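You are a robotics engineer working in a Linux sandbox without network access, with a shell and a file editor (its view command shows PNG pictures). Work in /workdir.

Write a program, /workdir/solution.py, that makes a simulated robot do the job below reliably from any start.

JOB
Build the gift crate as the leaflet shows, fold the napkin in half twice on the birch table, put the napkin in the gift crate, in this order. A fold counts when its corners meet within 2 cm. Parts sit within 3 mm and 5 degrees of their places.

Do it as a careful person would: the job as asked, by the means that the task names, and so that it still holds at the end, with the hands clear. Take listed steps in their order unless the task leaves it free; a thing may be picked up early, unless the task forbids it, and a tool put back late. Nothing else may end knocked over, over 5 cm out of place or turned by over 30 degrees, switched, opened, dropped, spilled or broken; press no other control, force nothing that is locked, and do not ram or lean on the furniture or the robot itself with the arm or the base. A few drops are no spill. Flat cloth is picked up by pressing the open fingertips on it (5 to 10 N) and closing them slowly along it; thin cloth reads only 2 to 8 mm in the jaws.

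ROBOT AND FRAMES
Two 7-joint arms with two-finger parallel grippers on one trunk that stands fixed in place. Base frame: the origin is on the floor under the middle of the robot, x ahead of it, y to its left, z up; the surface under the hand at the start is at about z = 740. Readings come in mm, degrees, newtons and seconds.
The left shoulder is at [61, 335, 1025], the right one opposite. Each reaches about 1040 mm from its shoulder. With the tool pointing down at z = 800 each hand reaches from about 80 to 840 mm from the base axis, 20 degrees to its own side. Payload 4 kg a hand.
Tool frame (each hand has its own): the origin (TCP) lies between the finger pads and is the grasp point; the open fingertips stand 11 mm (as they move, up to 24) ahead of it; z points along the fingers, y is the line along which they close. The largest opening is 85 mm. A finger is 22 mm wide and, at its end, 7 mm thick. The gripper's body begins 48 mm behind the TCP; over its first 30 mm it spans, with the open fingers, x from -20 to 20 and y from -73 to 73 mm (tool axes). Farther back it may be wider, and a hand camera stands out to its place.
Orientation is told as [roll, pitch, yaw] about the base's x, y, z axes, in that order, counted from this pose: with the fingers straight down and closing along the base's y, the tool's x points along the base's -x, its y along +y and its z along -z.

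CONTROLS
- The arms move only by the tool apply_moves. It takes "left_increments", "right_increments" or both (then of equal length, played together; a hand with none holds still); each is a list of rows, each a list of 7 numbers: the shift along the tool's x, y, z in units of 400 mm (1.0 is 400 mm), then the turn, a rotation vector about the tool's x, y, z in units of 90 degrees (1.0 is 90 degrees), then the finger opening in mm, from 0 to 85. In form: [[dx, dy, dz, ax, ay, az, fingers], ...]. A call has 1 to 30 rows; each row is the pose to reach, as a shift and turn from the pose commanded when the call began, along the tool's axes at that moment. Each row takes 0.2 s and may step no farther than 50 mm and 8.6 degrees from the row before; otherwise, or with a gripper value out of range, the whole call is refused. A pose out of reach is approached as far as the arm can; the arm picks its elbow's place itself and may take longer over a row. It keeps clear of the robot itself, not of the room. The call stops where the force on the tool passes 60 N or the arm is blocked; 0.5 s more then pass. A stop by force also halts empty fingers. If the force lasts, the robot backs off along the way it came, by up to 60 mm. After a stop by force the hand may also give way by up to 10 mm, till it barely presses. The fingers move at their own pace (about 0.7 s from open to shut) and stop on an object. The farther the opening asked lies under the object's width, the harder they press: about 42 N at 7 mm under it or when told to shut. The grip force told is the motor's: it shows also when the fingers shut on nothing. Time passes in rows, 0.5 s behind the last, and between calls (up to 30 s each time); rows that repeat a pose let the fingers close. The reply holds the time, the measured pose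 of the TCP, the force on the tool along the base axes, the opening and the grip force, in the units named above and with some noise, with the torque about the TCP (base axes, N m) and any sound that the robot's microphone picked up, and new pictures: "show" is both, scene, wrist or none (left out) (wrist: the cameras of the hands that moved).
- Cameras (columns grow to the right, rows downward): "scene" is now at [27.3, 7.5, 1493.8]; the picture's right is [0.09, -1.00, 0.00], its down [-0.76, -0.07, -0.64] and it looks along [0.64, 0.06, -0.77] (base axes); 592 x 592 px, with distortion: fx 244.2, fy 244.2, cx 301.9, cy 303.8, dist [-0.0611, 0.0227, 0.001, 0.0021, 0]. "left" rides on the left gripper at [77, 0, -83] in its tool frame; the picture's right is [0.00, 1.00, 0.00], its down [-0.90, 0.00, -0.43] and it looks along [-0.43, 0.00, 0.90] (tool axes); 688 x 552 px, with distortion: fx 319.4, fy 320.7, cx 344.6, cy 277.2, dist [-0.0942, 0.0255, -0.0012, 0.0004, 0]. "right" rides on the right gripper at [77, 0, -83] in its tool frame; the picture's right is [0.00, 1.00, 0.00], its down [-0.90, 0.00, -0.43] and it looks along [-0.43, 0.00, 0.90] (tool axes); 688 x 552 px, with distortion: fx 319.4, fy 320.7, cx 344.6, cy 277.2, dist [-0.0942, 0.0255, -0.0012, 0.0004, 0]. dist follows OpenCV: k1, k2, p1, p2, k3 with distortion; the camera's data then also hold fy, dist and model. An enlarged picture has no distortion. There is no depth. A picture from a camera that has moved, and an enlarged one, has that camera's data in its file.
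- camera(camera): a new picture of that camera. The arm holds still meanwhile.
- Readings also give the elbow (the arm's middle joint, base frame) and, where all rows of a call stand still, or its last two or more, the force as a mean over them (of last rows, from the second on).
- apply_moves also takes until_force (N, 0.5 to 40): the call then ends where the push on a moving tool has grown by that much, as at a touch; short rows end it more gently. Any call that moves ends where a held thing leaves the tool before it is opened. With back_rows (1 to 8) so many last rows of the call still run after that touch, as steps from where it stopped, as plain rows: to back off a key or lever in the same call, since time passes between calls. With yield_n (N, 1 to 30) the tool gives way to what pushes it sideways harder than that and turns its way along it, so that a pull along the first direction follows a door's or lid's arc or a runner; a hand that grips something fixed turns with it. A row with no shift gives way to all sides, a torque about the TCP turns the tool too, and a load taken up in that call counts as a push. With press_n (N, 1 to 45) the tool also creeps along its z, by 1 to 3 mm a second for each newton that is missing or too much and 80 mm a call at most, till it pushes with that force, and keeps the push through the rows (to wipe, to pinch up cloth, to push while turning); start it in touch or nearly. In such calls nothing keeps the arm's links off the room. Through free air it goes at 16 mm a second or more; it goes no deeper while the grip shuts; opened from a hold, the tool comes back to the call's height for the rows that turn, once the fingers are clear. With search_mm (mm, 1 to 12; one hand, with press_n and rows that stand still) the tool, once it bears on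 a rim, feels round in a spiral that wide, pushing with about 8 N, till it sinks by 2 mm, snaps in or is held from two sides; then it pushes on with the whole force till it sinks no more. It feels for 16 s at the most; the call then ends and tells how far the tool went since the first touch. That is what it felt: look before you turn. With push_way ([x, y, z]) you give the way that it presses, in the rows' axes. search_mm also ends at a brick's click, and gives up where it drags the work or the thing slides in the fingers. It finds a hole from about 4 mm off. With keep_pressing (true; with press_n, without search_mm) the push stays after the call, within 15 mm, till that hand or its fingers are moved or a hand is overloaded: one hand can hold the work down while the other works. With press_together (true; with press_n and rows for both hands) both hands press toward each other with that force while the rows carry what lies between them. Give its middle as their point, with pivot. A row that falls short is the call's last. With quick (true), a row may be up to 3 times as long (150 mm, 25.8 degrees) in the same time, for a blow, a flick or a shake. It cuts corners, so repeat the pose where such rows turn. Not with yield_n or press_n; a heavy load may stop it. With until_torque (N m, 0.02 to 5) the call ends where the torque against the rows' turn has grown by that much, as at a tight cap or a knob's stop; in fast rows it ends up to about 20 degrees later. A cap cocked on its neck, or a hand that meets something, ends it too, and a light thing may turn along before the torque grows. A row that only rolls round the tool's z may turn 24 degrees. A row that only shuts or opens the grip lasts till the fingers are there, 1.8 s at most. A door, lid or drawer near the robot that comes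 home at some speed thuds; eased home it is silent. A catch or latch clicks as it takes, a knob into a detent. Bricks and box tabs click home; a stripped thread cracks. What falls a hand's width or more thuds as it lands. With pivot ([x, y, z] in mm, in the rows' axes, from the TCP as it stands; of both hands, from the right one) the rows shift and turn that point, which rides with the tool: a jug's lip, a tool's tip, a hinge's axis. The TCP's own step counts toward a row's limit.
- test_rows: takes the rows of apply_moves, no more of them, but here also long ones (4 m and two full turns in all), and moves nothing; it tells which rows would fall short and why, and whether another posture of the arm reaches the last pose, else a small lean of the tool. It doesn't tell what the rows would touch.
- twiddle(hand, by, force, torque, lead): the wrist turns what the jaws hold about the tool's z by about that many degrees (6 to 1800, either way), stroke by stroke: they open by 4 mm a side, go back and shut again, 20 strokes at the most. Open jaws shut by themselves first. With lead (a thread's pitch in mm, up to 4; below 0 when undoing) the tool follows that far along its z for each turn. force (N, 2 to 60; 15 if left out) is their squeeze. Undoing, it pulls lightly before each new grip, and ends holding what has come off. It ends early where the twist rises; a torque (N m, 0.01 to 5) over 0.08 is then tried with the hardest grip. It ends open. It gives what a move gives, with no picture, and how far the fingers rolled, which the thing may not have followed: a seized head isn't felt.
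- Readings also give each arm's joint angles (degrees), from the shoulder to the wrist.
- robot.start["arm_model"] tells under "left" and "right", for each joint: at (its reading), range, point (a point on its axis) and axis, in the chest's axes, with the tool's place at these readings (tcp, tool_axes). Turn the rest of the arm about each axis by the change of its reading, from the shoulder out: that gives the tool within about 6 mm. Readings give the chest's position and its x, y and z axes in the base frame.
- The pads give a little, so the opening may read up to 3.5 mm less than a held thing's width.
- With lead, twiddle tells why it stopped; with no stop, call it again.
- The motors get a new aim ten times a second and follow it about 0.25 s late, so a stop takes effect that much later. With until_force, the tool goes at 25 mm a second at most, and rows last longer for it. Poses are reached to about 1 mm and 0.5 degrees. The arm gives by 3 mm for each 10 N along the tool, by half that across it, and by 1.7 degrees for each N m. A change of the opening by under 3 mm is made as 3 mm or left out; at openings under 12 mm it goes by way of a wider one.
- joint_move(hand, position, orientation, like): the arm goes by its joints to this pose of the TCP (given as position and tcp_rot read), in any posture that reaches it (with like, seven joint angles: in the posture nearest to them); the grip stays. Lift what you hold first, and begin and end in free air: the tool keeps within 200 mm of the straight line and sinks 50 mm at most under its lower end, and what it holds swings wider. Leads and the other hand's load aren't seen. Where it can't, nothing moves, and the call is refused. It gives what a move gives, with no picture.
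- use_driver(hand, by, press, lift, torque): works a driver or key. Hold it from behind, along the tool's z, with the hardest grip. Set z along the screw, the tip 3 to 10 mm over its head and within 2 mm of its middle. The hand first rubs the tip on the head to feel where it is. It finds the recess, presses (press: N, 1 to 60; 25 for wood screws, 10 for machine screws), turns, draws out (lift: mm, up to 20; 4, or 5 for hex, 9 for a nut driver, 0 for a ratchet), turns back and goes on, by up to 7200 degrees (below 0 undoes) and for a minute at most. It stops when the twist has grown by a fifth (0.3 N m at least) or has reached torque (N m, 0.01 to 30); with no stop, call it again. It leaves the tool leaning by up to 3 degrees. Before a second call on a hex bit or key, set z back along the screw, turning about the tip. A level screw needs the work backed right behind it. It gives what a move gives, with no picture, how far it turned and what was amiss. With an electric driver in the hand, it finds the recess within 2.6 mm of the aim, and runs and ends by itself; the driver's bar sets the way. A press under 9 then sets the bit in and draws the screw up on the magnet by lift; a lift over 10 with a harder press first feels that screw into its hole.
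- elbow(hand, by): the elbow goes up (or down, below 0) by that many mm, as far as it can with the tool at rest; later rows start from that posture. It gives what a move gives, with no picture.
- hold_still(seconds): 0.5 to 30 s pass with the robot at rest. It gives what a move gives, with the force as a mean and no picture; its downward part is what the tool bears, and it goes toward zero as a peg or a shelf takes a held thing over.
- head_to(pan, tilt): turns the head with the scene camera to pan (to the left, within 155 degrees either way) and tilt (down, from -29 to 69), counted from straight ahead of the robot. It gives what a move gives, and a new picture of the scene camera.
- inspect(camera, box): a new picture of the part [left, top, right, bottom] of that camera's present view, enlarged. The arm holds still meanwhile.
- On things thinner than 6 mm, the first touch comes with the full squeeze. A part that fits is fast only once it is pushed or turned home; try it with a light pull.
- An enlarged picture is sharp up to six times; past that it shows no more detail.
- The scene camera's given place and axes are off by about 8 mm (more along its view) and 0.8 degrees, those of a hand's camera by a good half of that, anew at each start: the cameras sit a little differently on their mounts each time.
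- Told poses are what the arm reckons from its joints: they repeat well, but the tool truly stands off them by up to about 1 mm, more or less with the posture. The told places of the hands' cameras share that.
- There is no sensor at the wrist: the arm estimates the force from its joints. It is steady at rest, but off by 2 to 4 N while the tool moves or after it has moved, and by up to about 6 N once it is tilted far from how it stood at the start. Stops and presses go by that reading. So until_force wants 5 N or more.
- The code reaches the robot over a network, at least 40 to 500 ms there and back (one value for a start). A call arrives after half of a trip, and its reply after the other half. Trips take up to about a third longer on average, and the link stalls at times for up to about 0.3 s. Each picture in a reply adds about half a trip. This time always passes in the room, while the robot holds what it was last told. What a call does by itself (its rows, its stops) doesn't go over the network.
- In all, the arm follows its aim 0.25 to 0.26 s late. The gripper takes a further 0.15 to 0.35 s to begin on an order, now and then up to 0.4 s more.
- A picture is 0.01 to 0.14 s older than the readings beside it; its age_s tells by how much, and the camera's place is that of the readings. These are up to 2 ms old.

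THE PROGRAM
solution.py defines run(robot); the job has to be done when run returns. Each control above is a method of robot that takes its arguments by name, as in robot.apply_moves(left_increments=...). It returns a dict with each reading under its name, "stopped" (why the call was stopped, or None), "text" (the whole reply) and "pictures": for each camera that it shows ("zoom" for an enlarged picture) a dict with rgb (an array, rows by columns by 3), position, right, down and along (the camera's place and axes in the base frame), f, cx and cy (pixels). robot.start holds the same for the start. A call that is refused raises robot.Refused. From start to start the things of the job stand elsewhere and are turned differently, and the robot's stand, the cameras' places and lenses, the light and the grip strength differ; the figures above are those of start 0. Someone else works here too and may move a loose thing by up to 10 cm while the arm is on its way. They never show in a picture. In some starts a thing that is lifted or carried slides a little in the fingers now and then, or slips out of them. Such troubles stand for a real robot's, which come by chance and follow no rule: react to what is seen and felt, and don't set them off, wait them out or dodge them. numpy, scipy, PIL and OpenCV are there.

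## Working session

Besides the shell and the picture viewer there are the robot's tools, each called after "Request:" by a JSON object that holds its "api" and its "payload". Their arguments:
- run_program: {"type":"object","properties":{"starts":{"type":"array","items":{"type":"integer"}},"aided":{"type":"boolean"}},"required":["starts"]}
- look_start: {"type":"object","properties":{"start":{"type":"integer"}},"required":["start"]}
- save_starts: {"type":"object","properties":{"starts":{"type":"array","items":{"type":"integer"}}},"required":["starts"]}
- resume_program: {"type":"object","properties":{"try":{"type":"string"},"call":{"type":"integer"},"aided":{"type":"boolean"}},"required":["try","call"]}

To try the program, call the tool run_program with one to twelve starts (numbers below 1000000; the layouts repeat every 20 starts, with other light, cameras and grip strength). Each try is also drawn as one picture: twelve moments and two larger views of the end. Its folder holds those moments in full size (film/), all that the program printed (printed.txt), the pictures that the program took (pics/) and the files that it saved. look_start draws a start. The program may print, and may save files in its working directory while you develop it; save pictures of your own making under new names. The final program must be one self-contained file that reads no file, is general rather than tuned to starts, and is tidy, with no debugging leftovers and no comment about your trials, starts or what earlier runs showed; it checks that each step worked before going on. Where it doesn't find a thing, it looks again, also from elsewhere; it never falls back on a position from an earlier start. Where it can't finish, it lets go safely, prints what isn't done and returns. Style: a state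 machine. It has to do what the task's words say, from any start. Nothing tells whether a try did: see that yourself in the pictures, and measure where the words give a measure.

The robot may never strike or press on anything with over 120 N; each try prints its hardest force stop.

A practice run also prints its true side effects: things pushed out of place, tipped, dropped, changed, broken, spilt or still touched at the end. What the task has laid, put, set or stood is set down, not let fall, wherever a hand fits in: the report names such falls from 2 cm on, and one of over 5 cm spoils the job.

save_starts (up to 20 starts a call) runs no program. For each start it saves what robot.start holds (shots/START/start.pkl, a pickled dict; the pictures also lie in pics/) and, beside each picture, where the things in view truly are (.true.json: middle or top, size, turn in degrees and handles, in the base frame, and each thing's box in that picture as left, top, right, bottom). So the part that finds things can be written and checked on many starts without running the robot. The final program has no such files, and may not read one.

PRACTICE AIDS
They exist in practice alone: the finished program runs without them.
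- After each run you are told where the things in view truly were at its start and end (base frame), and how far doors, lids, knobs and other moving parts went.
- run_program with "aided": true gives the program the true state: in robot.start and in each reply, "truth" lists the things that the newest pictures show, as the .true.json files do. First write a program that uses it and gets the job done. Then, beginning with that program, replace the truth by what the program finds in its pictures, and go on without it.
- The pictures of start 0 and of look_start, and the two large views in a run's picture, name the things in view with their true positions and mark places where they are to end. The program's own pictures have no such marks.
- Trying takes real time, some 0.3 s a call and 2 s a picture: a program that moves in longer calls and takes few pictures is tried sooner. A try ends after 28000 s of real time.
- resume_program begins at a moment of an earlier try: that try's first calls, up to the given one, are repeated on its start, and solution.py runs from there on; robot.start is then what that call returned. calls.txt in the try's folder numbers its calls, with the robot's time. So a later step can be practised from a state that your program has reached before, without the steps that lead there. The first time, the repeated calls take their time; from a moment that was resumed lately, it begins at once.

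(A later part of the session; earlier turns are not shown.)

```bash
cd /workdir; cat src/a_core.py; cat src/d_cloth.py
```

```text
"""Builds the gift crate, folds the napkin twice on the table and lays it in the crate.

Lengths are in mm and angles in degrees, in the base frame unless said otherwise.
"""
import collections
import itertools

import cv2
import numpy as np
from scipy import ndimage, optimize, stats
from scipy.spatial.transform import Rotation

UP = np.array([0.0, 0.0, 1.0])
TOOL_DOWN = np.diag([-1.0, 1.0, -1.0])
USUAL_CAST = np.array([0.05, -0.1])     # the tints of white, until a camera's own are measured


class Trouble(Exception):
    """The job cannot be carried on."""


class Interrupted(Exception):
    """A move through free air was stopped: the hand met something or lost what it held."""


# ---------------------------------------------------------------- geometry

def unit(v):
    v = np.asarray(v, float)
    return v / np.linalg.norm(v, axis=-1, keepdims=True)


def dist(a, b):
    return float(np.linalg.norm(np.asarray(a, float) - np.asarray(b, float)))


def heading(yaw):
    return np.array([np.cos(np.radians(yaw)), np.sin(np.radians(yaw)), 0.0])


def yaw_of(v):
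    return float(np.degrees(np.arctan2(v[1], v[0])))


def nearest_turn(angle, to, period=360.0):
    """The angle, give or take whole periods, that lies nearest to another."""
    return to + (angle - to + period / 2) % period - period / 2


def at_height(p, z):
    return np.array([p[0], p[1], z], float)


def turn(axis, angle):
    return Rotation.from_rotvec(unit(axis) * angle, degrees=True).as_matrix()


def tool_axes(yaw, lean=0.0):
    """Fingers down and turned by yaw; a lean above 0 tips the hand toward its camera's side."""
    return turn(UP, yaw) @ turn([0, 1, 0], -lean) @ TOOL_DOWN


def fingertip_reach(opening):
    """How far the fingertips stand ahead of the TCP."""
    return float(np.interp(opening, [0, 14, 26, 40, 60, 85], [24.0, 24.4, 23.9, 22.4, 18.8, 11.0]))


# ---------------------------------------------------------------- pictures

class View:
    """A picture with its camera, set right by the mount's error (shift, rotation vector) and the colour cast."""

    def __init__(self, picture, mount=np.zeros(6), cast=USUAL_CAST):
        self.picture, self.cast = picture, cast
        self.rgb = np.asarray(picture["rgb"])
        self.height, self.width = self.rgb.shape[:2]
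        self.set_mount(mount)
        self.focal = np.array([picture["f"], picture.get("fy", picture["f"])], float)
        self.centre = np.array([picture["cx"], picture["cy"]], float) - 0.5
        self.distortion = np.array(picture.get("dist", np.zeros(5)), float)
        self.smooth = cv2.GaussianBlur(self.rgb.astype(np.float32), (0, 0), 0.8)

    def set_mount(self, mount):
        told = np.column_stack([self.picture[k] for k in ("right", "down", "along")])
        self.position = np.asarray(self.picture["position"], float) + told @ mount[:3]
        self.axes = told @ Rotation.from_rotvec(mount[3:], degrees=True).as_matrix()

    def _distort(self, x, y):
        k1, k2, p1, p2, k3 = self.distortion
        r2 = x * x + y * y
        gain = 1 + r2 * (k1 + r2 * (k2 + r2 * k3))
        return (x * gain + 2 * p1 * x * y + p2 * (r2 + 2 * x * x),
                y * gain + p1 * (r2 + 2 * y * y) + 2 * p2 * x * y)

    def project(self, points):
        local = (np.asarray(points, float) - self.position) @ self.axes
        depth = np.maximum(local[..., 2], 1.0)
        x, y = self._distort(np.clip(local[..., 0] / depth, -9, 9), np.clip(local[..., 1] / depth, -9, 9))
        return np.stack([x, y], -1) * self.focal + self.centre

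    def ray(self, pixels):
        seen = (np.asarray(pixels, float) - self.centre) / self.focal
        ideal = seen.copy()
        for _ in range(12):
            ideal += seen - np.stack(self._distort(ideal[..., 0], ideal[..., 1]), -1)
        return unit(np.concatenate([ideal, np.ones_like(ideal[..., :1])], -1) @ self.axes.T)

    def on_level(self, pixels, z):
        rays = self.ray(pixels)
        return self.position + rays * ((z - self.position[2]) / rays[..., 2:])

    def shows(self, points, margin=2):
        px = self.project(points)
        return ((px[..., 0] >= margin) & (px[..., 0] < self.width - margin)
                & (px[..., 1] >= margin) & (px[..., 1] < self.height - margin))

    def mm_per_pixel(self, point):
        return dist(point, self.position) / self.focal[0]

    def colours(self, points):
        return sample(self.smooth, self.project(points))

    def tints(self, points):
        """Red and blue against green, as log ratios: shade hardly changes them."""
        colours = self.colours(points)
        red, green, blue = np.moveaxis(np.log(colours + 8.0), -1, 0)
        cut_off = 0.12 * ramp(colours[..., 0], 235, 252) * ramp(red - green, 0.1, 0.25)
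        return red - green + cut_off - self.cast[0], blue - green - self.cast[1]

    def outline_fit(self, points, tangents, shifts, faint):
        """How well (up to 1) a model outline lies on the picture's edges, for each shift in pixels.

        faint is the relative step in colour per pixel that counts as half an edge.
        """
        pixels = self.project(points)
        along = unit(self.project(points + 0.1 * tangents) - pixels)
        at = pixels + shifts[..., None, :]
        level = np.linalg.norm(sample(self.smooth, at), axis=-1) + 20
        edge, clutter = (np.linalg.norm(sample(self.smooth, at + d / 2) - sample(self.smooth, at - d / 2), axis=-1)
                         for d in (along[:, ::-1] * [1, -1], along))
        return ((edge - clutter) / (edge + clutter + faint * level)).mean(-1)


def square_of_shifts(span, step):
    steps = np.arange(-span, span + step / 2, step)
    return np.stack(np.meshgrid(steps, steps, indexing="ij"), -1)


def sample(image, pixels):
    shape = pixels.shape[:-1]
    flat = pixels.astype(np.float32).reshape(-1, 2)
    flat = np.pad(flat, ((0, -len(flat) % 1024), (0, 0))).reshape(-1, 1024, 2)
    found = cv2.remap(image, flat, None, cv2.INTER_LINEAR, borderMode=cv2.BORDER_REPLICATE)
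    return found.reshape(-1, *image.shape[2:])[:int(np.prod(shape))].reshape(*shape, *image.shape[2:])


def ramp(values, zero, one):
    return np.clip((values - zero) / (one - zero), 0, 1)


class Grid:
    """A level raster in space: rows run along x, columns along y."""

    def __init__(self, low, high, z, step):
        self.low, self.z, self.step = np.array(low[:2], float), z, step
        x, y = np.meshgrid(np.arange(low[0], high[0], step), np.arange(low[1], high[1], step), indexing="ij")
        self.points = np.stack([x, y, np.full_like(x, z, dtype=float)], -1)
        self.shape = x.shape

    def point(self, cells):
        xy = self.low + np.asarray(cells, float) * self.step
        return np.concatenate([xy, np.full_like(xy[..., :1], self.z)], -1)

    def cell(self, points):
        return (np.asarray(points, float)[..., :2] - self.low) / self.step

    def read(self, image, points):
        return ndimage.map_coordinates(image, np.moveaxis(self.cell(points), -1, 0), order=1)


def peak(scores):
    """Place of the highest score in a 2D array, between its cells."""
    best = np.array(np.unravel_index(np.argmax(scores), scores.shape))
    place = best.astype(float)
    for axis, step in enumerate(np.eye(2, dtype=int)):
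        if 0 < best[axis] < scores.shape[axis] - 1:
            a, b, c = (scores[tuple(best + k * step)] for k in (-1, 0, 1))
            place[axis] += 0.5 * (a - c) / min(a - 2 * b + c, -1e-9)
    return place


# ---------------------------------------------------------------- arms

class Hand:
    """One arm with its gripper and camera. A pose is a pair: the TCP's position and the tool's axes."""

    def __init__(self, robot, side):
        self.robot, self.side = robot, side
        self.sign = 1 if side == "left" else -1
        self.shoulder = np.array(robot.start["arm_model"][side]["point"][1]) + robot.start["chest position"]
        self.mount, self.cast = np.zeros(6), USUAL_CAST
        self.note(robot.start)
        self.opening = min(self.width, 85.0)

    def note(self, reply):
        self.position = np.array(reply[self.side + "_position"], float)
        self.axes = Rotation.from_euler("xyz", reply[self.side + "_tcp_rot"], degrees=True).as_matrix() @ TOOL_DOWN
        self.width = reply[self.side + "_grip_width"]
        self.joints = reply[self.side + "_joint angles"]
        self.stopped = reply["stopped"]
        self.reply = reply

    @property
    def pose(self):
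        return self.position, self.axes

    @property
    def tip(self):
        return self.position + self.axes[:, 2] * fingertip_reach(self.opening)

    def wrist_yaw(self, axes):
        """Yaw, counted within the range that this arm's wrist turns through."""
        return nearest_turn(yaw_of(axes[:, 1]) - 90, 140 * self.sign)

    def reaches(self, position, axes):
        wrist = position - 309.5 * axes[:, 2]
        bend = self.sign * (self.wrist_yaw(axes) - yaw_of(wrist - self.shoulder))
        return 256 < dist(wrist, self.shoulder) < 720 and 5 < bend < 325

    def within_reach(self, point, axes, ahead=24.0):
        """The pose with this point so far ahead of the TCP, leaning and turned as far as the arm needs it."""
        bend = self.sign * (self.wrist_yaw(axes) - yaw_of(point - self.shoulder))
        axes = turn(UP, self.sign * (np.clip(bend, 8, 322) - bend)) @ axes
        hinge = np.cross(UP, self.shoulder - point)
        for lean in sorted(np.arange(-55, 56), key=abs):
            leaning = turn(hinge, lean) @ axes
            if 265 < dist(point - (309.5 + ahead) * leaning[:, 2], self.shoulder) < 712:
                return point - ahead * leaning[:, 2], leaning
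        raise Trouble("the napkin is out of reach")

    def over_shoulder_zone(self, position, axes):
        """The pose, raised if the arm cannot fold so far."""
        wrist = position - 309.5 * axes[:, 2] - self.shoulder
        if np.linalg.norm(wrist) < 255:
            position = position + UP * (np.sqrt(255 ** 2 - wrist[0] ** 2 - wrist[1] ** 2) - wrist[2])
        return position, axes

    def way(self, start, end):
        """The straight way between two poses, as a function of its share, and the angle turned on it."""
        spin = self.wrist_yaw(end[1]) - self.wrist_yaw(start[1])
        rest = Rotation.from_matrix(start[1].T @ turn(UP, -spin) @ end[1]).as_rotvec(degrees=True)

        def pose_at(share):
            return (start[0] + (end[0] - start[0]) * share,
                    turn(UP, spin * share) @ start[1] @ Rotation.from_rotvec(rest * share, degrees=True).as_matrix())

        return pose_at, abs(spin) + np.linalg.norm(rest)

    def path(self, stops, step=40.0, swing=8.0):
        """Poses along straight ways from here through the stops; the wrist turns as its range allows."""
        poses = [self.pose]
        for stop in stops:
            pose_at, angle = self.way(poses[-1], stop)
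            count = int(np.ceil(max(dist(stop[0], poses[-1][0]) / step, angle / swing) - 1e-3))
            poses += [pose_at(share) for share in np.linspace(0, 1, count + 1)[1:]]
        return poses[1:] or poses

    def row(self, pose):
        shift = self.axes.T @ (pose[0] - self.position) / 400
        spin = Rotation.from_matrix(self.axes.T @ pose[1]).as_rotvec(degrees=True) / 90
        return [float(v) for v in (*shift, *spin, self.opening)]

    def command(self, poses, **options):
        self.note(self.robot.apply_moves(**{self.side + "_increments": [self.row(pose) for pose in poses]}, **options))

    def go(self, *stops, opening=None, step=40.0):
        """Through free air by way of the stops."""
        if opening is not None:
            self.opening = opening
        poses = [self.over_shoulder_zone(*pose) for pose in self.path(stops, step)]
        while poses:
            chunk, poses = poses[:14], poses[14:]
            self.command(self.path(chunk, 49.0, 8.5)[:30])
            if self.stopped:
                raise Interrupted(self.stopped)
            if dist(self.position, chunk[-1][0]) > 12 or dist(self.axes, chunk[-1][1]) > 0.15:
                raise Interrupted("the arm fell short")

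    def feel(self, position, axes, force=6.0, step=2.5):
        """Slowly toward a pose, until the hand meets something. Tells whether it did."""
        self.command(self.path([(position, axes)], max(step, dist(position, self.position) / 30)), until_force=force)
        return bool(self.stopped)

    def settle(self, position, axes):
        """Small corrections until the pose is met closely."""
        for _ in range(4):
            off = np.degrees(Rotation.from_matrix(self.axes.T @ axes).magnitude())
            if dist(self.position[:2], position[:2]) + 1.8 * off < 0.7 and abs(self.position[2] - position[2]) < 1.5:
                break
            self.go((position, axes))

    def rise(self, z, step=40.0):
        if self.position[2] < z - 3:
            self.go((at_height(self.position, z), self.axes), step=step)

    def grip(self, opening):
        self.opening = opening
        self.command([self.pose] * 3)

    def take_posture(self, position, yaw):
        """Goes to a pose with the elbow up and out, and the wrist's range centred as planned."""
        bearing = yaw_of(position - self.shoulder) * self.sign
        like = [-bearing - 20, 25, -30, 95, 15, 62, float(np.clip(165 + bearing - self.sign * yaw, -170, 170))]
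        self.note(self.robot.joint_move(hand=self.side, position=[float(v) for v in position],
                                        orientation=[0.0, 0.0, float(nearest_turn(yaw, 0))], like=like))

    def look(self):
        return View(self.robot.camera(camera=self.side)["pictures"][self.side], self.mount, self.cast)

    def look_closer(self, view, points, margin):
        """An enlarged picture round the points, with a margin in pixels."""
        pixels, size = view.project(points), np.array([view.width, view.height], float)
        low, high = pixels.min(0) - margin, pixels.max(0) + margin
        half = size / 2 * np.clip(((high - low) / size).max(), 1 / 6, 1)
        middle = np.clip((low + high) / 2, half, size - half)
        box = [int(round(v)) for v in (*(middle - half), *(middle + half))]
        return View(self.robot.inspect(camera=self.side, box=box)["pictures"]["zoom"], self.mount, self.cast)


def command_all(poses, **options):
    """Plays the poses of one or both hands, given by hand, in one call."""
    robot = next(iter(poses)).robot
    reply = robot.apply_moves(**{hand.side + "_increments": [hand.row(pose) for pose in own]
                                 for hand, own in poses.items()}, **options)
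    for hand in poses:
        hand.note(reply)
    return reply["stopped"]


def go_together(hands, stops, step):
    """Moves the hands in step; each stop holds a pose for each of them."""
    stops = list(stops)
    while stops:
        poses, last = {hand: [] for hand in hands}, [hand.pose for hand in hands]
        while stops:
            ways = [hand.way(start, end) for hand, start, end in zip(hands, last, stops[0])]
            count = int(np.ceil(max(max(dist(start[0], end[0]) / step, angle / 7, 0.1)
                                    for start, end, (_, angle) in zip(last, stops[0], ways))))
            shares = np.linspace(0, 1, count + 1)[1:31 - len(poses[hands[0]])]
            for hand, (pose_at, _) in zip(hands, ways):
                poses[hand] += [pose_at(share) for share in shares]
            if len(shares) < count:
                break
            last = stops.pop(0)
        if command_all(poses):
            raise Interrupted(hands[0].stopped)
        if any(dist(hand.position, poses[hand][-1][0]) > 12 for hand in hands):
            raise Interrupted("an arm fell short")


# ---------------------------------------------------------------- seeing the napkin

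NAPKIN_SIDE = 320.0
STRIPE = 7.5            # the width of the check's white stripes; one may run along an edge
TRAY_SIZE, TRAY_HEIGHT = np.array([170.0, 200.0]), 16.0


def yellow(view, points):
    """How surely (0 to 1) the points show the napkin's yellow fields."""
    red, blue = view.tints(points)
    return ramp(blue, -0.45, -0.68) * ramp(red + blue * 0.6, 0.05, -0.05) * view.shows(points)


def table_edge(view, inside, outward, length):
    """How far outward from a point on the table its edge lies: the sharpest drop in brightness."""
    steps = np.arange(0, length, 1.0)
    points = inside + steps[:, None, None] * outward + np.arange(-70, 70, 4.0)[:, None] * np.cross(UP, outward)
    green = view.colours(points)[..., 1]
    drops = np.median((green[:-6] - green[6:]) * view.shows(points[6:]), 1)
    return float(steps[np.argmax(ndimage.gaussian_filter1d(drops, 1.5))] + 3)


class Tray:
    def __init__(self, middle, yaw):
        self.middle, self.yaw = np.array(middle, float), float(yaw)

    def gap_to(self, points):
        """From the rim outward; below 0 inside."""
        beyond = abs((np.asarray(points) - self.middle) @ turn(UP, self.yaw))[..., :2] - TRAY_SIZE / 2
        return np.linalg.norm(np.maximum(beyond, 0), axis=-1) + np.minimum(beyond.max(-1), 0)


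def find_tray(view, about, reach):
    """The tray, full or empty, by its rim against the wood, and the fit (up to 1)."""
    grid = Grid(about - reach - 150, about + reach + 150, about[2], 1.5)
    blue = view.tints(grid.points)[1]
    wood = ramp(blue, -0.06, -0.16) * ramp(blue, -0.62, -0.5) * view.shows(grid.points)
    other = (1 - wood) * view.shows(grid.points)
    shares = np.linspace(-0.8, 0.8, 14)[:, None]
    near = np.linalg.norm(grid.points - about, axis=-1) <= reach
    best = (-1.0, None)
    for yaw in np.arange(-45, 45, 1.5):
        outward = np.repeat([heading(yaw + side)[:2] for side in range(0, 360, 90)], len(shares), 0)
        rim = (outward @ turn(UP, yaw)[:2, :2] + np.tile(shares, (4, 1)) * (outward @ turn(UP, yaw - 90)[:2, :2]))
        rim = rim * TRAY_SIZE / 2 @ turn(UP, -yaw)[:2, :2]
        fits = near * (slid_mean(other, (rim - 2.5 * outward) / grid.step)
                       + slid_mean(wood, (rim + 3.5 * outward) / grid.step) - 1)
        if fits.max() > best[0]:
            best = (float(fits.max()), Tray(grid.point(peak(fits)), yaw))
    return best[1], best[0]


class Cloth:
    """The napkin in a picture, taken to lie level. The outline runs round its yellow fields."""

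    def __init__(self, view, grid, allowed):
        self.view, self.grid = view, grid
        self.yellow = yellow(view, grid.points) * allowed
        fields = ndimage.binary_opening(self.yellow > 0.5, iterations=2).astype(np.uint8)
        disc = cv2.getStructuringElement(cv2.MORPH_ELLIPSE, (int(24 / grid.step) | 1,) * 2)
        joined = cv2.morphologyEx(fields, cv2.MORPH_CLOSE, disc, borderValue=0)
        contours = cv2.findContours(joined, cv2.RETR_EXTERNAL, cv2.CHAIN_APPROX_NONE)[0]
        contour = max(contours, key=cv2.contourArea, default=np.zeros((1, 1, 2), np.int32))
        self.mask = cv2.fillPoly(np.zeros_like(fields), [contour], 1) > 0
        self.outline = grid.point(contour[:, 0, ::-1])
        self.area = self.mask.sum() * grid.step ** 2
        self.middle = grid.points[self.mask].mean(0)

    def farthest(self, direction):
        return self.outline[np.argmax(self.outline @ direction)]

    def weave(self, point, radius):
        """The yaw, within 45 degrees of 0, along which the stripes run round a point."""
        along_x, along_y = np.gradient(ndimage.gaussian_filter(self.yellow, 2 / self.grid.step))
        near = self.mask & (np.linalg.norm(self.grid.points - point, axis=-1) < radius)
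        slopes = (along_x + 1j * along_y)[near]
        return float(np.degrees(np.angle((slopes ** 4 / (abs(slopes) ** 2 + 1e-9)).sum())) / 4)

    def border(self, point, outward, half_width=12.0):
        """Where the outline lies, seen from a point in the given direction."""
        steps = np.arange(-60, 340, 0.5)
        aside = np.linspace(-half_width, half_width, 7)[:, None, None] * np.cross(UP, outward)
        inside = self.grid.read(self.mask.astype(np.float32), point + aside + steps[:, None] * outward) > 0.5
        return point + outward * np.percentile(np.where(inside, steps, steps[0]).max(1), 70)


def find_corner(view, guess, ways, reach):
    return None
```

```bash
cd /workdir; cat src/g_fold.py; cat src/z_run.py; cat dev/util.py
```

```text
# ---------------------------------------------------------------- folding the napkin

PINCH_OPENING = 41.0
LEAST_PINCH = 1.4       # the jaws read at least this much with cloth well between them
CORNER_DEPTH, CORNER_INSET = 24.0, 13.0     # where a single corner is held: from its edge, and along it
END_DEPTH, END_INSET = 30.0, 20.0           # the same for the corners of the folded napkin


class Carry:
    """Both hands with cloth between their fingertips.

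    A stop is their middle, then the yaw of the line from the right one to the left, and their span.
    """

    def __init__(self, left, right):
        self.hands = (left, right)
        self.stop = np.hstack(self.between(left.tip, right.tip))
        self.own_axes = [turn(UP, -self.yaw) @ hand.axes for hand in self.hands]

    @staticmethod
    def between(left, right):
        return (left + right) / 2, yaw_of(left - right), dist(left[:2], right[:2])

    @property
    def middle(self):
        return self.stop[:3]

    @property
    def yaw(self):
        return self.stop[3]

    @property
    def span(self):
        return self.stop[4]

    def poses(self, stop):
        yaw, span = stop[3:]
        return [hand.within_reach(stop[:3] + heading(yaw) * hand.sign * span / 2, turn(UP, yaw) @ axes)
                for hand, axes in zip(self.hands, self.own_axes)]

    def go(self, *stops, step=14.0):
        """Through the stops; what a stop leaves out stays as it was."""
        poses = []
        for middle, *rest in stops:
            stop = np.array([*middle, *rest, *self.stop[3 + len(rest):]])
            count = int(max(dist(stop[:3], self.middle) / 45, abs(stop[3] - self.yaw) / 10)) + 1
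            poses += [self.poses(between) for between in np.linspace(self.stop, stop, count + 1)[1:]]
            self.stop = stop
        go_together(self.hands, poses, step)
        if min(hand.width for hand in self.hands) < LEAST_PINCH / 2:
            raise Interrupted("the napkin has left the fingers")

    def stretch(self):
        """Draws the hands apart until the cloth between them is taut."""
        for _ in range(6):
            rows = [self.poses(self.stop + [0, 0, 0, 0, more]) for more in np.arange(4, 64, 4)]
            taut = command_all(dict(zip(self.hands, zip(*rows))), until_force=7)
            self.stop[4] = dist(*(hand.tip for hand in self.hands))
            if taut or self.span > 430:
                break
        dbg('taut', round(self.span), [h.width for h in self.hands])
        self.go((self.middle, self.yaw, self.span - 2))

    def shake(self):
        """Swings the hanging cloth to and fro, so that hems and flutes fall out."""
        across = np.r_[heading(self.yaw + 90), 0, 0]
        rows = [self.poses(self.stop + across * shift) for shift in [28, 28, -28, -28] * 2 + [0] * 6]
        if command_all(dict(zip(self.hands, zip(*rows))), quick=True):
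            raise Interrupted(self.hands[0].stopped)


class Folder:
    """The states that fold the napkin and lay it in the crate. Each returns the state that follows."""

    def __init__(self, work):
        self.work, self.left, self.right = work, work.left, work.right
        self.hands = (self.left, self.right)
        self.near_edge = self.left_edge = self.lane = None      # the table's edges; the y along which cloth is laid
        self.tray = self.bundle = self.carry = None
        self.corners = None     # the two that matter next, the left hand's first

    # -- seeing

    def over_table(self, x, y, height):
        return np.array([x, y, self.work.table_z + height])

    def in_lane(self, from_edge, height):
        return self.over_table(self.near_edge + from_edge, self.lane, height)

    def travel(self, hand, pose, opening=None):
        self.work.travel(hand, pose, self.work.table_z + CARRY_HEIGHT, opening)

    def park_right(self):
        self.travel(self.right, (self.over_table(400, self.work.crate.middle[1] - 60, 280), tool_axes(-90)), 60)

    def look_at(self, point, yaw, distance):
        self.travel(self.left, self.left.within_reach(point, tool_axes(yaw), distance), 85)
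        return self.left.look()

    def cloth_in(self, view, height=2.0):
        work = self.work
        grid = Grid((self.near_edge - 30, work.crate.middle[1]), (self.near_edge + 600, self.left_edge + 30),
                    work.table_z + height, 1.0)
        return Cloth(view, grid, ~work.crate.covers(grid.points) & (work.stand.gap_to(grid.points) > 0))

    def survey(self, point, distance):
        """The napkin as the left hand sees it from above a place."""
        self.park_right()
        cloth = self.cloth_in(self.look_at(point - [0, 30, 0], 90, distance))
        dbg('survey', round(cloth.area), cloth.middle, tc(self.work.robot))
        return cloth

    def see_corners(self, guesses, inward, reach):
        """Each hand looks for its corner of one edge; the cloth lies inward (1 or -1) of the line between them."""
        yaw = yaw_of(guesses[0] - guesses[1])
        found = [find_corner(hand.look(), guess, (-hand.sign * heading(yaw), heading(yaw - 90 * inward)), reach)
                 for hand, guess in zip(self.hands, guesses)]
        return None if any(corner is None for corner in found) else np.array(found)

    # -- handling

    def inside(self, corners, inward, depth, inset):
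        """The points so far from an edge and from its two corners."""
        yaw = yaw_of(corners[0] - corners[1])
        return [at_height(corner, self.work.table_z) + heading(yaw - 90 * inward) * depth - heading(yaw) * hand.sign * inset
                for hand, corner in zip(self.hands, corners)]

    def on_table(self, hand, point, yaw, lean, opening):
        """The pose with the open fingertips on the table; the hand leans otherwise than asked if the arm needs it."""
        for change in sorted(range(-30, 31, 2), key=abs):
            axes = tool_axes(yaw, lean + change)
            pose = (at_height(point, self.work.table_z) - axes[:, 2] * fingertip_reach(opening), axes)
            if hand.reaches(*pose):
                return pose
        raise Trouble("the napkin is out of reach")

    def grasps(self, points, opening):
        """Poses that shut across the line between two points. Close together, the hands turn their cameras outward."""
        _, yaw, span = Carry.between(*points)
        turns, leans = ((0, -180), (0, 0)) if span > 190 else ((180, 0), (4, 14))
        return {hand: self.on_table(hand, point, yaw + own, lean, opening)
                for hand, point, own, lean in zip(self.hands, points, turns, leans)}

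    def hover(self, poses, opening, height=60.0):
        """Brings the open hands over their poses, each from its own side."""
        room = max(0.0, 300 - (poses[self.left][0][1] - poses[self.right][0][1])) / 2
        for hand, (position, axes) in poses.items():
            beside = at_height(position, self.work.table_z + CARRY_HEIGHT) + [0, hand.sign * room, 0]
            self.travel(hand, hand.within_reach(beside, axes, 0), opening)
        go_together(self.hands, [[raised(pose, height) for pose in poses.values()]], 25)

    def pinch(self, poses, height=14.0, still=np.zeros(3)):
        """Presses the open fingertips on the cloth and shuts them along it. Tells whether all hands hold it.

        The fingers on the side that still points to stay where they are.
        """
        go_together(list(poses), [[raised(pose, height) for pose in poses.values()]], 20)
        rows = {}
        for hand, pose in poses.items():
            hand.settle(*raised(pose, height))
            hand.feel(*raised(pose, -8), 5)
            opening, rows[hand.side + "_increments"] = hand.opening, []
            for hand.opening in (opening, *np.arange(opening, 11, -3), 0.0, 0.0, 0.0):
                rows[hand.side + "_increments"].append(
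                    hand.row((hand.position + still * (opening - hand.opening) / 2, hand.axes)))
        dbg('touch', [h.tip.round() for h in poses])
        reply = self.work.robot.apply_moves(**rows, press_n=7)
        for hand in poses:
            hand.note(reply)
        dbg('pinch', [h.width for h in poses], tc(self.work.robot))
        return all(hand.width >= LEAST_PINCH for hand in poses)

    def let_go(self, *hands, opening=40.0):
        for hand in hands:
            hand.opening = opening
        command_all({hand: [hand.pose] * 3 for hand in hands})
        go_together(hands, [[hand.within_reach(hand.tip + UP * 90, hand.axes) for hand in hands]], 18)

    def smooth_out(self):
        """Sets the pinched cloth down and opens the fingers along it, so that the pleat between them flattens."""
        for hand in self.hands:
            hand.feel(*raised(hand.pose, -10), 5)
        rows = [[0.0] * 6 + [float(width)] for width in (0, 0, *np.arange(11, PINCH_OPENING + 1, 3), PINCH_OPENING)]
        reply = self.work.robot.apply_moves(left_increments=rows, right_increments=rows, press_n=5)
        for hand in self.hands:
            hand.note(reply)
            hand.opening = PINCH_OPENING
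        self.let_go(*self.hands, opening=PINCH_OPENING)

    def stroke_corners_out(self, outward):
        """Lets the held corners go and strokes their hems, which the pinch has turned back, outward."""
        held = [(hand.tip, hand.axes) for hand in self.hands]

        def poses(ahead, height):
            return [hand.within_reach(tip + outward * ahead + UP * (height + 13 * abs(axes[2, 1])), axes)
                    for hand, (tip, axes) in zip(self.hands, held)]

        for hand in self.hands:
            hand.opening = 26.0
        rows = [poses(0, 0), poses(5, 0), poses(10, 0), poses(13, 0), poses(13, 0), poses(13, 6), poses(13, 12)]
        command_all(dict(zip(self.hands, zip(*rows))))
        dbg('opened', tc(self.work.robot))
        go_together(self.hands, [poses(24, 12), poses(35, 4)], 4)
        for hand in self.hands:
            hand.feel(hand.position + outward * 3 - UP * 14, hand.axes, 5)
        dbg('pressed', tc(self.work.robot))
        go_together(self.hands, [poses(35, 80)], 12)

    def pull(self, *tips):
        """The left hand takes what it holds through these points."""
        self.left.go(*(self.left.within_reach(tip, self.left.axes) for tip in tips), step=15)

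    def lift_and_stretch(self, height):
        self.carry = carry = Carry(*self.hands)
        carry.go((carry.middle + UP * 50,), (self.in_lane(170, height), 90, carry.span - 12), step=20)
        carry.stretch()
        carry.shake()

    def along_lane(self, *stops, step=14.0):
        """Carries the cloth through stops that are given from the table's edge and over its top."""
        self.carry.go(*((self.in_lane(*stop), 90) for stop in stops), step=step)

    def over_corners(self, inward, inset, *stops, step):
        """Carries the held edge through stops that are given from the lying edge and over the table."""
        lying = [self.inside(self.corners, inward, depth, inset) for depth, _ in stops]
        span = self.carry.span
        self.carry.go(*((middle + UP * height, yaw, min(span, own_span)) for (middle, yaw, own_span), (_, height)
                        in zip((Carry.between(*points) for points in lying), stops)), step=step)

    # -- states: out of the tray

    def get_to_know(self):
        """Sets the left camera right by the crate's pegs, and finds the table's edges."""
        work, left = self.work, self.left
        self.travel(self.right, (self.over_table(400, work.crate.middle[1] - 330, 320), tool_axes(-90)), 60)
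        left.take_posture(self.over_table(430, 300, 320), 90)
        views = [self.look_at(work.crate.middle + UP * PEG_HEIGHT, yaw, distance)
                 for yaw, distance in ((0, 140), (20, 330), (90, 230), (180, 130), (225, 310))]
        mount, fit = calibrate_on_pegs(views, work.crate, work.built)
        dbg('mount L', mount, fit)
        left.mount = mount
        inside = self.over_table(420, work.crate.middle[1] + 370, 0)
        view = self.look_at(inside, 90, 360)
        view.cast = left.cast = colour_cast(view, work.stand)
        dbg('cast', left.cast)
        self.near_edge = inside[0] - table_edge(view, inside, heading(180), 245)
        inside = self.over_table(self.near_edge + 170, inside[1] + 200, 0)
        self.left_edge = inside[1] + table_edge(view, inside, heading(90), 230)
        crate_end = work.crate.pegs()[:, 1].max() + 20
        self.lane = max(crate_end + 215, min(self.left_edge - 285, 335))
        dbg('edges', self.near_edge, self.left_edge, self.lane)
        self.bundle = self.cloth_in(view, 25).middle
        return self.free_corner

    def free_corner(self):
        """Takes the bundle's near left corner by its crest and lays it out in front of the tray."""
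        left = self.left
        view = self.look_at(at_height(self.bundle, self.work.table_z + TRAY_HEIGHT), 180, 200)
        self.tray, fit = find_tray(view, at_height(self.cloth_in(view, 22).middle, self.work.table_z + TRAY_HEIGHT), 25)
        ahead, aside = heading(self.tray.yaw), heading(self.tray.yaw + 90)
        dbg('tray', self.tray.middle, self.tray.yaw, fit)
        crest = self.tray.middle - ahead * 69 + aside * 83
        axes = tool_axes(self.tray.yaw + 180)
        pose = (at_height(crest, self.work.table_z + 20) - axes[:, 2] * 24, axes)
        self.travel(left, raised(pose, 70), 56)
        left.go(pose, step=12)
        left.opening = 0.0
        left.note(self.work.robot.apply_moves(left_increments=[[0.0] * 6 + [float(w)] for w in (48, 40, 32, 24, 16, 0, 0, 0)]))
        dbg('snatch', left.width)
        goal = crest - ahead * 97 + aside * 31
        goal[1] = min(goal[1], self.left_edge - 35)
        self.pull(self.over_table(*crest[:2], 50), self.over_table(*goal[:2], 50), self.over_table(*goal[:2], 6))
        self.let_go(left, opening=60)
        return self.draw_out

    def draw_out(self):
        """Draws the napkin out of the tray by its near right corner."""
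        left = self.left
        ahead, aside = heading(self.tray.yaw), heading(self.tray.yaw + 90)
        cloth = self.cloth_in(self.look_at(self.tray.middle - ahead * 40, self.tray.yaw + 180, 200), TRAY_HEIGHT)
        point = cloth.farthest(-aside - ahead) + ahead * 18 + aside * 38
        pose = self.on_table(left, point, self.tray.yaw + 180, 0, 60)
        self.travel(left, raised(pose, 80), 60)
        self.pinch({left: pose}, 28)
        goal = self.over_table(self.near_edge + 140, max(self.lane - 130, min(point[1] - 110, 270)), 56)
        self.pull(self.over_table(*point[:2], 56), goal, goal - UP * 51)
        self.let_go(left, opening=60)
        return self.spread

    def spread(self):
        """Lifts the napkin near two corners, stretches it and draws it over the table's edge, which smooths it."""
        cloth = self.survey(self.in_lane(200, 0), 330)
        corners = [cloth.farthest(heading(135)), cloth.farthest(heading(225))]
        aside = unit(corners[0] - corners[1])
        points = [cloth.border(point, aside * hand.sign, 20) - aside * hand.sign * 14
                  for hand, point in zip(self.hands, self.inside(corners, 1, 55, 40))]
        poses = self.grasps(points, 56)
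        self.hover(poses, 56)
        self.pinch(poses, 20)
        self.lift_and_stretch(290)
        dbg('hang', tc(self.work.robot), [h.tip.round() for h in self.hands])
        self.along_lane((-18, 270), step=22)
        self.along_lane((-18, 210), (60, 190), (240, 32), (265, 10))
        self.let_go(*self.hands)
        return self.take_corners

    # -- states: the first fold

    def take_corners(self):
        """Takes the two near corners, each between a finger on the cloth and a finger on the bare table."""
        cloth = self.survey(self.in_lane(170, 0), 290)
        corners = [cloth.farthest(heading(135)), cloth.farthest(heading(225))]
        self.hover(self.grasps(self.inside(corners, 1, 2, CORNER_INSET), 44), 44)
        corners = self.see_corners(corners, 1, 30)
        if corners is None or not 295 < dist(*corners) < 330:
            return self.spread
        self.pinch(self.grasps(self.inside(corners, 1, CORNER_DEPTH - 22, CORNER_INSET), 44),
                   still=heading(yaw_of(corners[0] - corners[1]) - 90))
        self.lift_and_stretch(315)
        return self.lay_half

    def lay_half(self):
        """Smooths the hanging napkin over the table's edge, then lays its lower half down, free edge away."""
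        self.along_lane((-18, 315), step=22)
        self.along_lane((-18, 200), (100, 170), (250, 150))
        self.along_lane((262, 310), step=20)
        self.along_lane((262, 290), (215, 235), (130, 170), (25, 155))
        dbg('half laid', tc(self.work.robot))
        self.corners = self.see_corners([self.in_lane(215, 2) + [0, side * 157, 0] for side in (1, -1)], -1, 50)
        if self.corners is None:
            raise Trouble("no corners")
        return self.close_half

    def close_half(self):
        """Brings the held corners onto the lying ones."""
        self.over_corners(-1, 11, (160, 136 + LIFT), (115, 95 + LIFT), (72, 48 + LIFT), step=12)
        dbg('near', tc(self.work.robot))
        corners = self.see_corners(self.corners, -1, 25)
        if corners is not None:
            self.corners = corners
        self.over_corners(-1, 11, (36, 16 + LIFT / 2), (22, 4), step=6)
        dbg('landed', tc(self.work.robot), [h.tip.round() for h in self.hands])
        self.stroke_corners_out(heading(self.carry.yaw - 90))
        dbg('FOLDED 1', tc(self.work.robot))
        return self.take_end

    # -- states: the second fold

    def take_right_edge(self, cloth, depth):
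        yaw = cloth.weave(cloth.middle, 200)
        corners = [cloth.farthest(heading(yaw - 45)), cloth.farthest(heading(yaw - 135))]
        self.hover(self.grasps(self.inside(corners, -1, depth, END_INSET), PINCH_OPENING), PINCH_OPENING)
        corners = self.see_corners(corners, -1, 30)
        if corners is None:
            raise Trouble("no corners")
        self.pinch(self.grasps(self.inside(corners, -1, depth, END_INSET), PINCH_OPENING))
        self.carry = Carry(*self.hands)

    def take_end(self):
        """Pinches both layers near the half's right end and lifts it clear of the table."""
        self.take_right_edge(self.survey(self.in_lane(150, 0), 270), END_DEPTH)
        carry = self.carry
        carry.go((carry.middle + heading(carry.yaw + 90) * 15 + UP * 70,), step=10)
        dbg('up', tc(self.work.robot))
        return self.lay_quarter

    def lay_quarter(self):
        """Lays the lower end of the hanging half down, free edge to the right."""
        carry = self.carry

        def stop(to_left, height):
            return self.in_lane(150, height) + [0, to_left - 150, 0], 0

        carry.go(stop(30, 315), step=16)
        carry.stretch()
        dbg('hang', tc(self.work.robot))
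        carry.go(stop(-10, 300), stop(0, 275), stop(75, 195), stop(185, 140))
        dbg('laid', tc(self.work.robot))
        self.corners = self.see_corners([self.in_lane(150 + side * 78, 2) - [0, 120, 0] for side in (1, -1)], -1, 60)
        if self.corners is None:
            raise Trouble("no corners")
        return self.close_quarter

    def close_quarter(self):
        """Brings the held end onto the lying one; its hem meets it first and is laid down backward."""
        self.over_corners(-1, END_INSET, (130, 125), (60, 62), step=12)
        dbg('near', tc(self.work.robot))
        corners = self.see_corners(self.corners, -1, 25)
        if corners is not None:
            self.corners = corners
        self.over_corners(-1, END_INSET, (14, 26), (12, 17), (END_DEPTH - 6, 6), step=6)
        dbg('landed', tc(self.work.robot), [h.tip.round() for h in self.hands])
        self.smooth_out()
        dbg('FOLDED 2', tc(self.work.robot))
        return self.take_quarter

    # -- states: into the crate

    def take_quarter(self):
        """Pinches all layers near the corners, which keeps them together."""
        self.take_right_edge(self.survey(self.carry.middle + [0, 40, 0], 220), 36)
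        carry = self.carry
        inward = heading(carry.yaw + 90)
        carry.go((carry.middle + inward * 10 + UP * 40,), (carry.middle + inward * 50 + UP * 150,), step=12)
        dbg('hang', tc(self.work.robot), [h.width for h in self.hands])
        return self.put_in_crate

    def put_in_crate(self):
        """Lowers the hanging quarter beside the left wall and lays it down across the floor."""
        carry, crate = self.carry, self.work.crate
        yaw = nearest_turn(crate.yaw, 0, 90)

        def stop(to_right, height):
            return crate.middle + heading(yaw - 90) * to_right + UP * height, yaw

        carry.go((at_height(carry.middle, crate.middle[2] + 200),), stop(-65, 200), step=20)
        dbg('over', tc(self.work.robot))
        carry.go(stop(-72, 125), stop(-65, 100), stop(25, 40), stop(56, 28), stop(44, 8), step=10)
        dbg('down', tc(self.work.robot), crate.middle)
        self.smooth_out()
        dbg('IN', tc(self.work.robot))
        self.park_right()
        self.look_at(crate.middle, 0, 200)
        return None

    def recover(self):
        dbg(st(self.left)); dbg(st(self.right))
        raise Trouble("stopped")
LIFT=15


# ---------------------------------------------------------------- the job

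class Work:
    """The hands, and what is known of the table and the things on it."""

    def __init__(self, robot):
        self.robot = robot
        self.left, self.right = Hand(robot, "left"), Hand(robot, "right")
        self.table_z = 740.0
        self.stand = self.crate = None
        self.progress = "nothing is built"
        self.visits = collections.Counter()

    def note_progress(self, text):
        self.progress = text
        self.visits.clear()
        dbg('==', text, self.right.reply['time_s'])

    def travel(self, hand, pose, lowest, opening=None, balls=HAND_BALLS):
        """To a pose, no lower than given on the way. Goes round the leaflet, and makes wide turns in the open."""
        start, end = ((at_height(p, max(p[2], lowest)), axes) for p, axes in (hand.pose, pose))
        spin = abs(hand.wrist_yaw(end[1]) - hand.wrist_yaw(start[1]))
        stops = [start, end]
        if dist(start[0][:2], end[0][:2]) < 5 and hand.position[2] > pose[0][2] and dist(start[1], end[1]) < 0.1:
            stops = []
        elif self.stand:
            if spin > 60 and min(dist(p[:2], hand.shoulder[:2]) for p in (start[0], end[0])) < 320:
                open_spot = self.stand.in_front(np.array([450.0, end[0][1], max(start[0][2], end[0][2])]))
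                stops = [start, (open_spot, start[1]), (open_spot, end[1]), end]
            gaps = [self.stand.gap_to_hand(*way, balls) for way in [start] + hand.path(stops, 15)]
            if min(gaps) < min(20, gaps[0] - 2, gaps[-1] - 2):
                stops[1:1] = [(self.stand.in_front(start[0]), start[1])]
                stops[-1:-1] = [(self.stand.in_front(end[0]), end[1])]
        hand.go(*stops, pose, opening=opening)

    def measure_crate(self, hand, view, guess, built, reach, pegs=(0, 1, 2, 3)):
        """Takes the crate's pose from its pegs, enlarging them if they are faint. Tells whether they showed."""
        crate, fits = fit_crate([view], guess, built, reach, pegs)
        dbg('crate', crate.middle, round(crate.yaw, 2), fits)
        if np.median(fits) < 0.3 or (len(pegs) == 2 and fits.min() < 0.3):
            zooms = [hand.look_closer(view, np.array([foot, foot + UP * PEG_HEIGHT]), 60)
                     for foot in guess.pegs()[list(pegs)]]
            crate, fits = fit_crate(zooms, guess, built, reach, pegs)
            dbg('crate zoom', crate.middle, round(crate.yaw, 2), fits)
            if np.sort(fits)[len(pegs) // 4] < 0.22:
                return False
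        self.crate = crate
        return True

    def locate_crate(self, hand, built, views=()):
        """Measures the crate from above; where it is not as last seen, looks for it. Returns the last picture."""
        stations = itertools.chain(views, STATIONS[1:] + STATIONS[:1])
        guess, reach = self.crate, 4
        while True:
            if guess:
                yaw = nearest_turn(guess.yaw, hand.wrist_yaw(hand.axes), 90)
                self.travel(hand, (guess.middle + UP * 180, tool_axes(yaw)), self.table_z + CARRY_HEIGHT,
                            min(hand.opening, SLAT_OPENING))
                view = hand.look()
                if self.measure_crate(hand, view, guess, built, reach):
                    return view
            view = next(stations, None)
            if view is None:
                raise Trouble("the crate was not found")
            if not isinstance(view, View):
                self.travel(hand, (np.array(view) + UP * self.table_z, tool_axes(-90)), self.table_z + CARRY_HEIGHT)
                view = hand.look()
            grid = Grid((200, -500), (720, 280), self.table_z + BASE_HEIGHT, 2.5)
            guess, fit = find_crate(view, grid, built, self.crate.yaw if self.crate else 0.0)
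            dbg('find crate', guess.middle, guess.yaw, fit)
            guess, reach = (guess if fit > 0.25 else None), 10


def run(robot):
    work = Work(robot)
    builder = Builder(work, None)
    work.left.rise(1060)
    work.left.go((np.array([400, 420, 1080.0]), tool_axes(40)))
    work.right.rise(1060)
    work.right.take_posture(np.array([450, -380, 1060.0]), -90)
    state = builder.get_to_know
    try:
        while state:
            work.visits[state.__name__] += 1
            if work.visits[state.__name__] > 8:
                raise Trouble(f"{state.__name__} keeps failing")
            try:
                dbg('-', state.__name__)
                state = state()
            except Interrupted as why:
                dbg('INTERRUPTED', why, st(work.right))
                state = state.__self__.recover
    except Trouble as trouble:
        print(f"Not finished: {trouble}; {work.progress}.")
def thing(r,name):
    for t in r.get('truth',[]):
        if t['name']==name and 'centre' in t: return t
def nap(r):
    t=thing(r,'napkin')
    return None if t is None else (np.array(t['own_corners']).astype(int).tolist(),t['top_z'],t['lies_open'])
def dbg(*a):
    with open('log.txt','a') as f: print(*a,file=f)
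def st(h): return f"t={h.reply['time_s']} {h.side} p={h.position} rot={h.reply[h.side+'_tcp_rot']} F={h.reply[h.side+'_ft_force']} w={h.width} q={np.round(h.joints).astype(int).tolist()} stop={h.stopped and h.stopped[:90]}"
np.set_printoptions(precision=2,suppress=True,linewidth=200)
def tc(robot):
    if 'truth' not in robot.start: return ''
    t=thing(robot.camera(camera='scene'),'napkin')
    if t is None: return 'unseen'
    C=np.array(t['own_corners']); return f"T{C.astype(int).tolist()} d03={dist(C[0],C[3]):.0f} d12={dist(C[1],C[2]):.0f} all={max(dist(a,b) for a in C for b in C):.0f}"
def drive(work,state):
    try:
        while state:
            work.visits[state.__name__] += 1
            if work.visits[state.__name__] > 8: raise Trouble(f"{state.__name__} keeps failing")
            try:
                dbg('-', state.__name__); state = state()
            except Interrupted as why:
                dbg('INTERRUPTED', why); state = state.__self__.recover
    except Trouble as trouble:
        dbg('TROUBLE',trouble)
def restore(robot,built=0):
    w=Work(robot); w.built=built
    c=thing(robot.camera(camera='scene'),'gift crate')
    S=min(SAVED,key=lambda s:dist(s['crate'][0][:2],c['centre'][:2])) if c else SAVED[0]
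    w.crate=Crate(*S['crate']); w.stand=Stand(*S['stand']); f=Folder(w)
    if S['mount']:
        w.left.mount=np.array(S['mount']); w.left.cast=np.array(S['cast']); f.near_edge,f.left_edge,f.lane=S['edges']; f.tray=Tray(*S['tray'])
        w.right.mount=np.array(S['mountR']); w.right.cast=np.array(S['castR']); dbg('mount',w.right.mount,w.right.cast)
        dbg('mount L',w.left.mount); dbg('cast',w.left.cast); dbg('edges',*S['edges']); dbg('tray',f.tray.middle,f.tray.yaw)
    return w,f
def spy(robot,P,half=90):
    v=View(robot.camera(camera='scene')['pictures']['scene'])
    u,w=v.project(np.array(P,float)); u=np.clip(u,half,592-half); w=np.clip(w,half,592-half)
    robot.inspect(camera='scene',box=[int(u-half),int(w-half),int(u+half),int(w+half)])
def shake(carry,v,n=2,hold=2):
    rows=[]
    for k in range(n):
        for sg in (1,-1): rows+=[carry.poses(carry.stop+np.r_[np.array(v)*sg,0,0,0])]*hold
    rows+=[carry.poses(carry.stop)]*4
    s=command_all(dict(zip(carry.hands,zip(*rows))),quick=True); dbg('shake',v,hold,s,[h.width for h in carry.hands],tc(carry.hands[0].robot))
def corners(robot): return np.array(thing(robot.camera(camera='scene'),'napkin')['own_corners'],float)
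def unpinch(f,hands,opening,press=5):
    rows=[[0.0]*6+[float(x)] for x in (0,0,*np.arange(12,opening+1,3),opening,opening)]
    r=f.work.robot.apply_moves(**{h.side+'_increments':rows for h in hands},**({'press_n':press} if press else {}))
    for h in hands: h.note(r); h.opening=opening
```

Request:
{"api": "resume_program", "payload": {"try": "053_start121", "call": 47, "aided": true}}

```text
start 121: the program ran to its end; ended at 198 s after 39 calls; force stops 0; side effects: none; picture: runs/054_start121/film.png
truly, at the start (base frame, mm): gift crate middle [400.0, -20.0, 770.0], turned -73.0 degrees; purple slat middle [218.0, -189.0, 744.0], turned -89.0 degrees; purple slat middle [284.0, -320.0, 752.0], turned -90.0 degrees; orange slat middle [461.0, -318.0, 752.0], turned -90.0 degrees; orange slat middle [497.0, -320.0, 752.0], turned -90.0 degrees; purple slat middle [319.0, -322.0, 752.0], turned -90.0 degrees; purple slat middle [355.0, -318.0, 752.0], turned -90.0 degrees; orange slat middle [636.0, -317.0, 744.0], turned -90.0 degrees; orange slat middle [568.0, -318.0, 752.0], turned -90.0 degrees; purple slat middle [390.0, -320.0, 752.0], turned -90.0 degrees; purple slat middle [426.0, -322.0, 752.0], turned -90.0 degrees; napkin middle [614.0, 462.0, 759.0], its own corners [[556.0, 567.0, 745.0], [519.0, 389.0, 756.0], [669.0, 353.0, 745.0], [712.0, 530.0, 745.0]], 30% lying open; birch table top [498.0, 100.0, 740.0], turned -90.0 degrees; gift crate top [400.0, -20.0, 751.0], turned -73.0 degrees; crate leaflet middle [669.0, 36.0, 873.0], turned -91.0 degrees; slat board middle [408.0, -320.0, 744.0], turned -90.0 degrees
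truly, at the end (base frame, mm): gift crate middle [400.0, -20.0, 770.0], turned -73.0 degrees; purple slat middle [218.0, -189.0, 744.0], turned -89.0 degrees; purple slat middle [284.0, -320.0, 752.0], turned -90.0 degrees; orange slat middle [461.0, -318.0, 752.0], turned -90.0 degrees; orange slat middle [497.0, -320.0, 752.0], turned -90.0 degrees; purple slat middle [319.0, -322.0, 752.0], turned -90.0 degrees; purple slat middle [355.0, -318.0, 752.0], turned -90.0 degrees; orange slat middle [636.0, -317.0, 744.0], turned -90.0 degrees; orange slat middle [568.0, -318.0, 752.0], turned -90.0 degrees; purple slat middle [390.0, -320.0, 752.0], turned -90.0 degrees; purple slat middle [426.0, -322.0, 752.0], turned -90.0 degrees; napkin middle [274.0, 455.0, 733.0], its own corners [[203.0, 510.0, 589.0], [251.0, 270.0, 741.0], [431.0, 347.0, 742.0], [330.0, 638.0, 741.0]], 61% lying open; birch table top [498.0, 100.0, 740.0], turned -90.0 degrees; gift crate top [400.0, -20.0, 751.0], turned -73.0 degrees; crate leaflet middle [669.0, 36.0, 873.0], turned -91.0 degrees; slat board middle [408.0, -320.0, 744.0], turned -90.0 degrees
```

Request:
{"api": "resume_program", "payload": {"try": "053_start123", "call": 47, "aided": true}}

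```text
start 123: the program ran to its end; ended at 195 s after 40 calls; force stops 0; side effects: none; picture: runs/055_start123/film.png
truly, at the start (base frame, mm): gift crate middle [391.0, -134.0, 770.0], turned -84.0 degrees; purple slat middle [248.0, -418.0, 752.0], turned -90.0 degrees; purple slat middle [284.0, -420.0, 752.0], turned -90.0 degrees; orange slat middle [461.0, -418.0, 752.0], turned -90.0 degrees; orange slat middle [497.0, -420.0, 752.0], turned -90.0 degrees; purple slat middle [319.0, -422.0, 752.0], turned -90.0 degrees; purple slat middle [355.0, -418.0, 752.0], turned -90.0 degrees; orange slat middle [532.0, -422.0, 752.0], turned -90.0 degrees; orange slat middle [685.0, -449.0, 744.0], turned -71.0 degrees; purple slat middle [390.0, -420.0, 752.0], turned -90.0 degrees; purple slat middle [426.0, -422.0, 752.0], turned -90.0 degrees; napkin middle [671.0, 365.0, 759.0], its own corners [[601.0, 463.0, 745.0], [585.0, 281.0, 756.0], [739.0, 264.0, 745.0], [760.0, 444.0, 745.0]], 30% lying open; birch table top [498.0, 0.0, 740.0], turned -90.0 degrees; gift crate top [391.0, -134.0, 751.0], turned -84.0 degrees; crate leaflet middle [649.0, -48.0, 873.0], turned -90.0 degrees; slat board middle [408.0, -420.0, 744.0], turned -90.0 degrees
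truly, at the end (base frame, mm): gift crate middle [391.0, -134.0, 770.0], turned -84.0 degrees; purple slat middle [248.0, -418.0, 752.0], turned -90.0 degrees; purple slat middle [284.0, -420.0, 752.0], turned -90.0 degrees; orange slat middle [461.0, -418.0, 752.0], turned -90.0 degrees; orange slat middle [497.0, -420.0, 752.0], turned -90.0 degrees; purple slat middle [319.0, -422.0, 752.0], turned -90.0 degrees; purple slat middle [355.0, -418.0, 752.0], turned -90.0 degrees; orange slat middle [532.0, -422.0, 752.0], turned -90.0 degrees; orange slat middle [685.0, -449.0, 744.0], turned -71.0 degrees; purple slat middle [390.0, -420.0, 752.0], turned -90.0 degrees; purple slat middle [426.0, -422.0, 752.0], turned -90.0 degrees; napkin middle [306.0, 398.0, 740.0], its own corners [[218.0, 458.0, 648.0], [230.0, 221.0, 741.0], [506.0, 326.0, 742.0], [356.0, 551.0, 741.0]], 64% lying open; birch table top [498.0, 0.0, 740.0], turned -90.0 degrees; gift crate top [391.0, -134.0, 751.0], turned -84.0 degrees; crate leaflet middle [649.0, -48.0, 873.0], turned -90.0 degrees; slat board middle [408.0, -420.0, 744.0], turned -90.0 degrees
```

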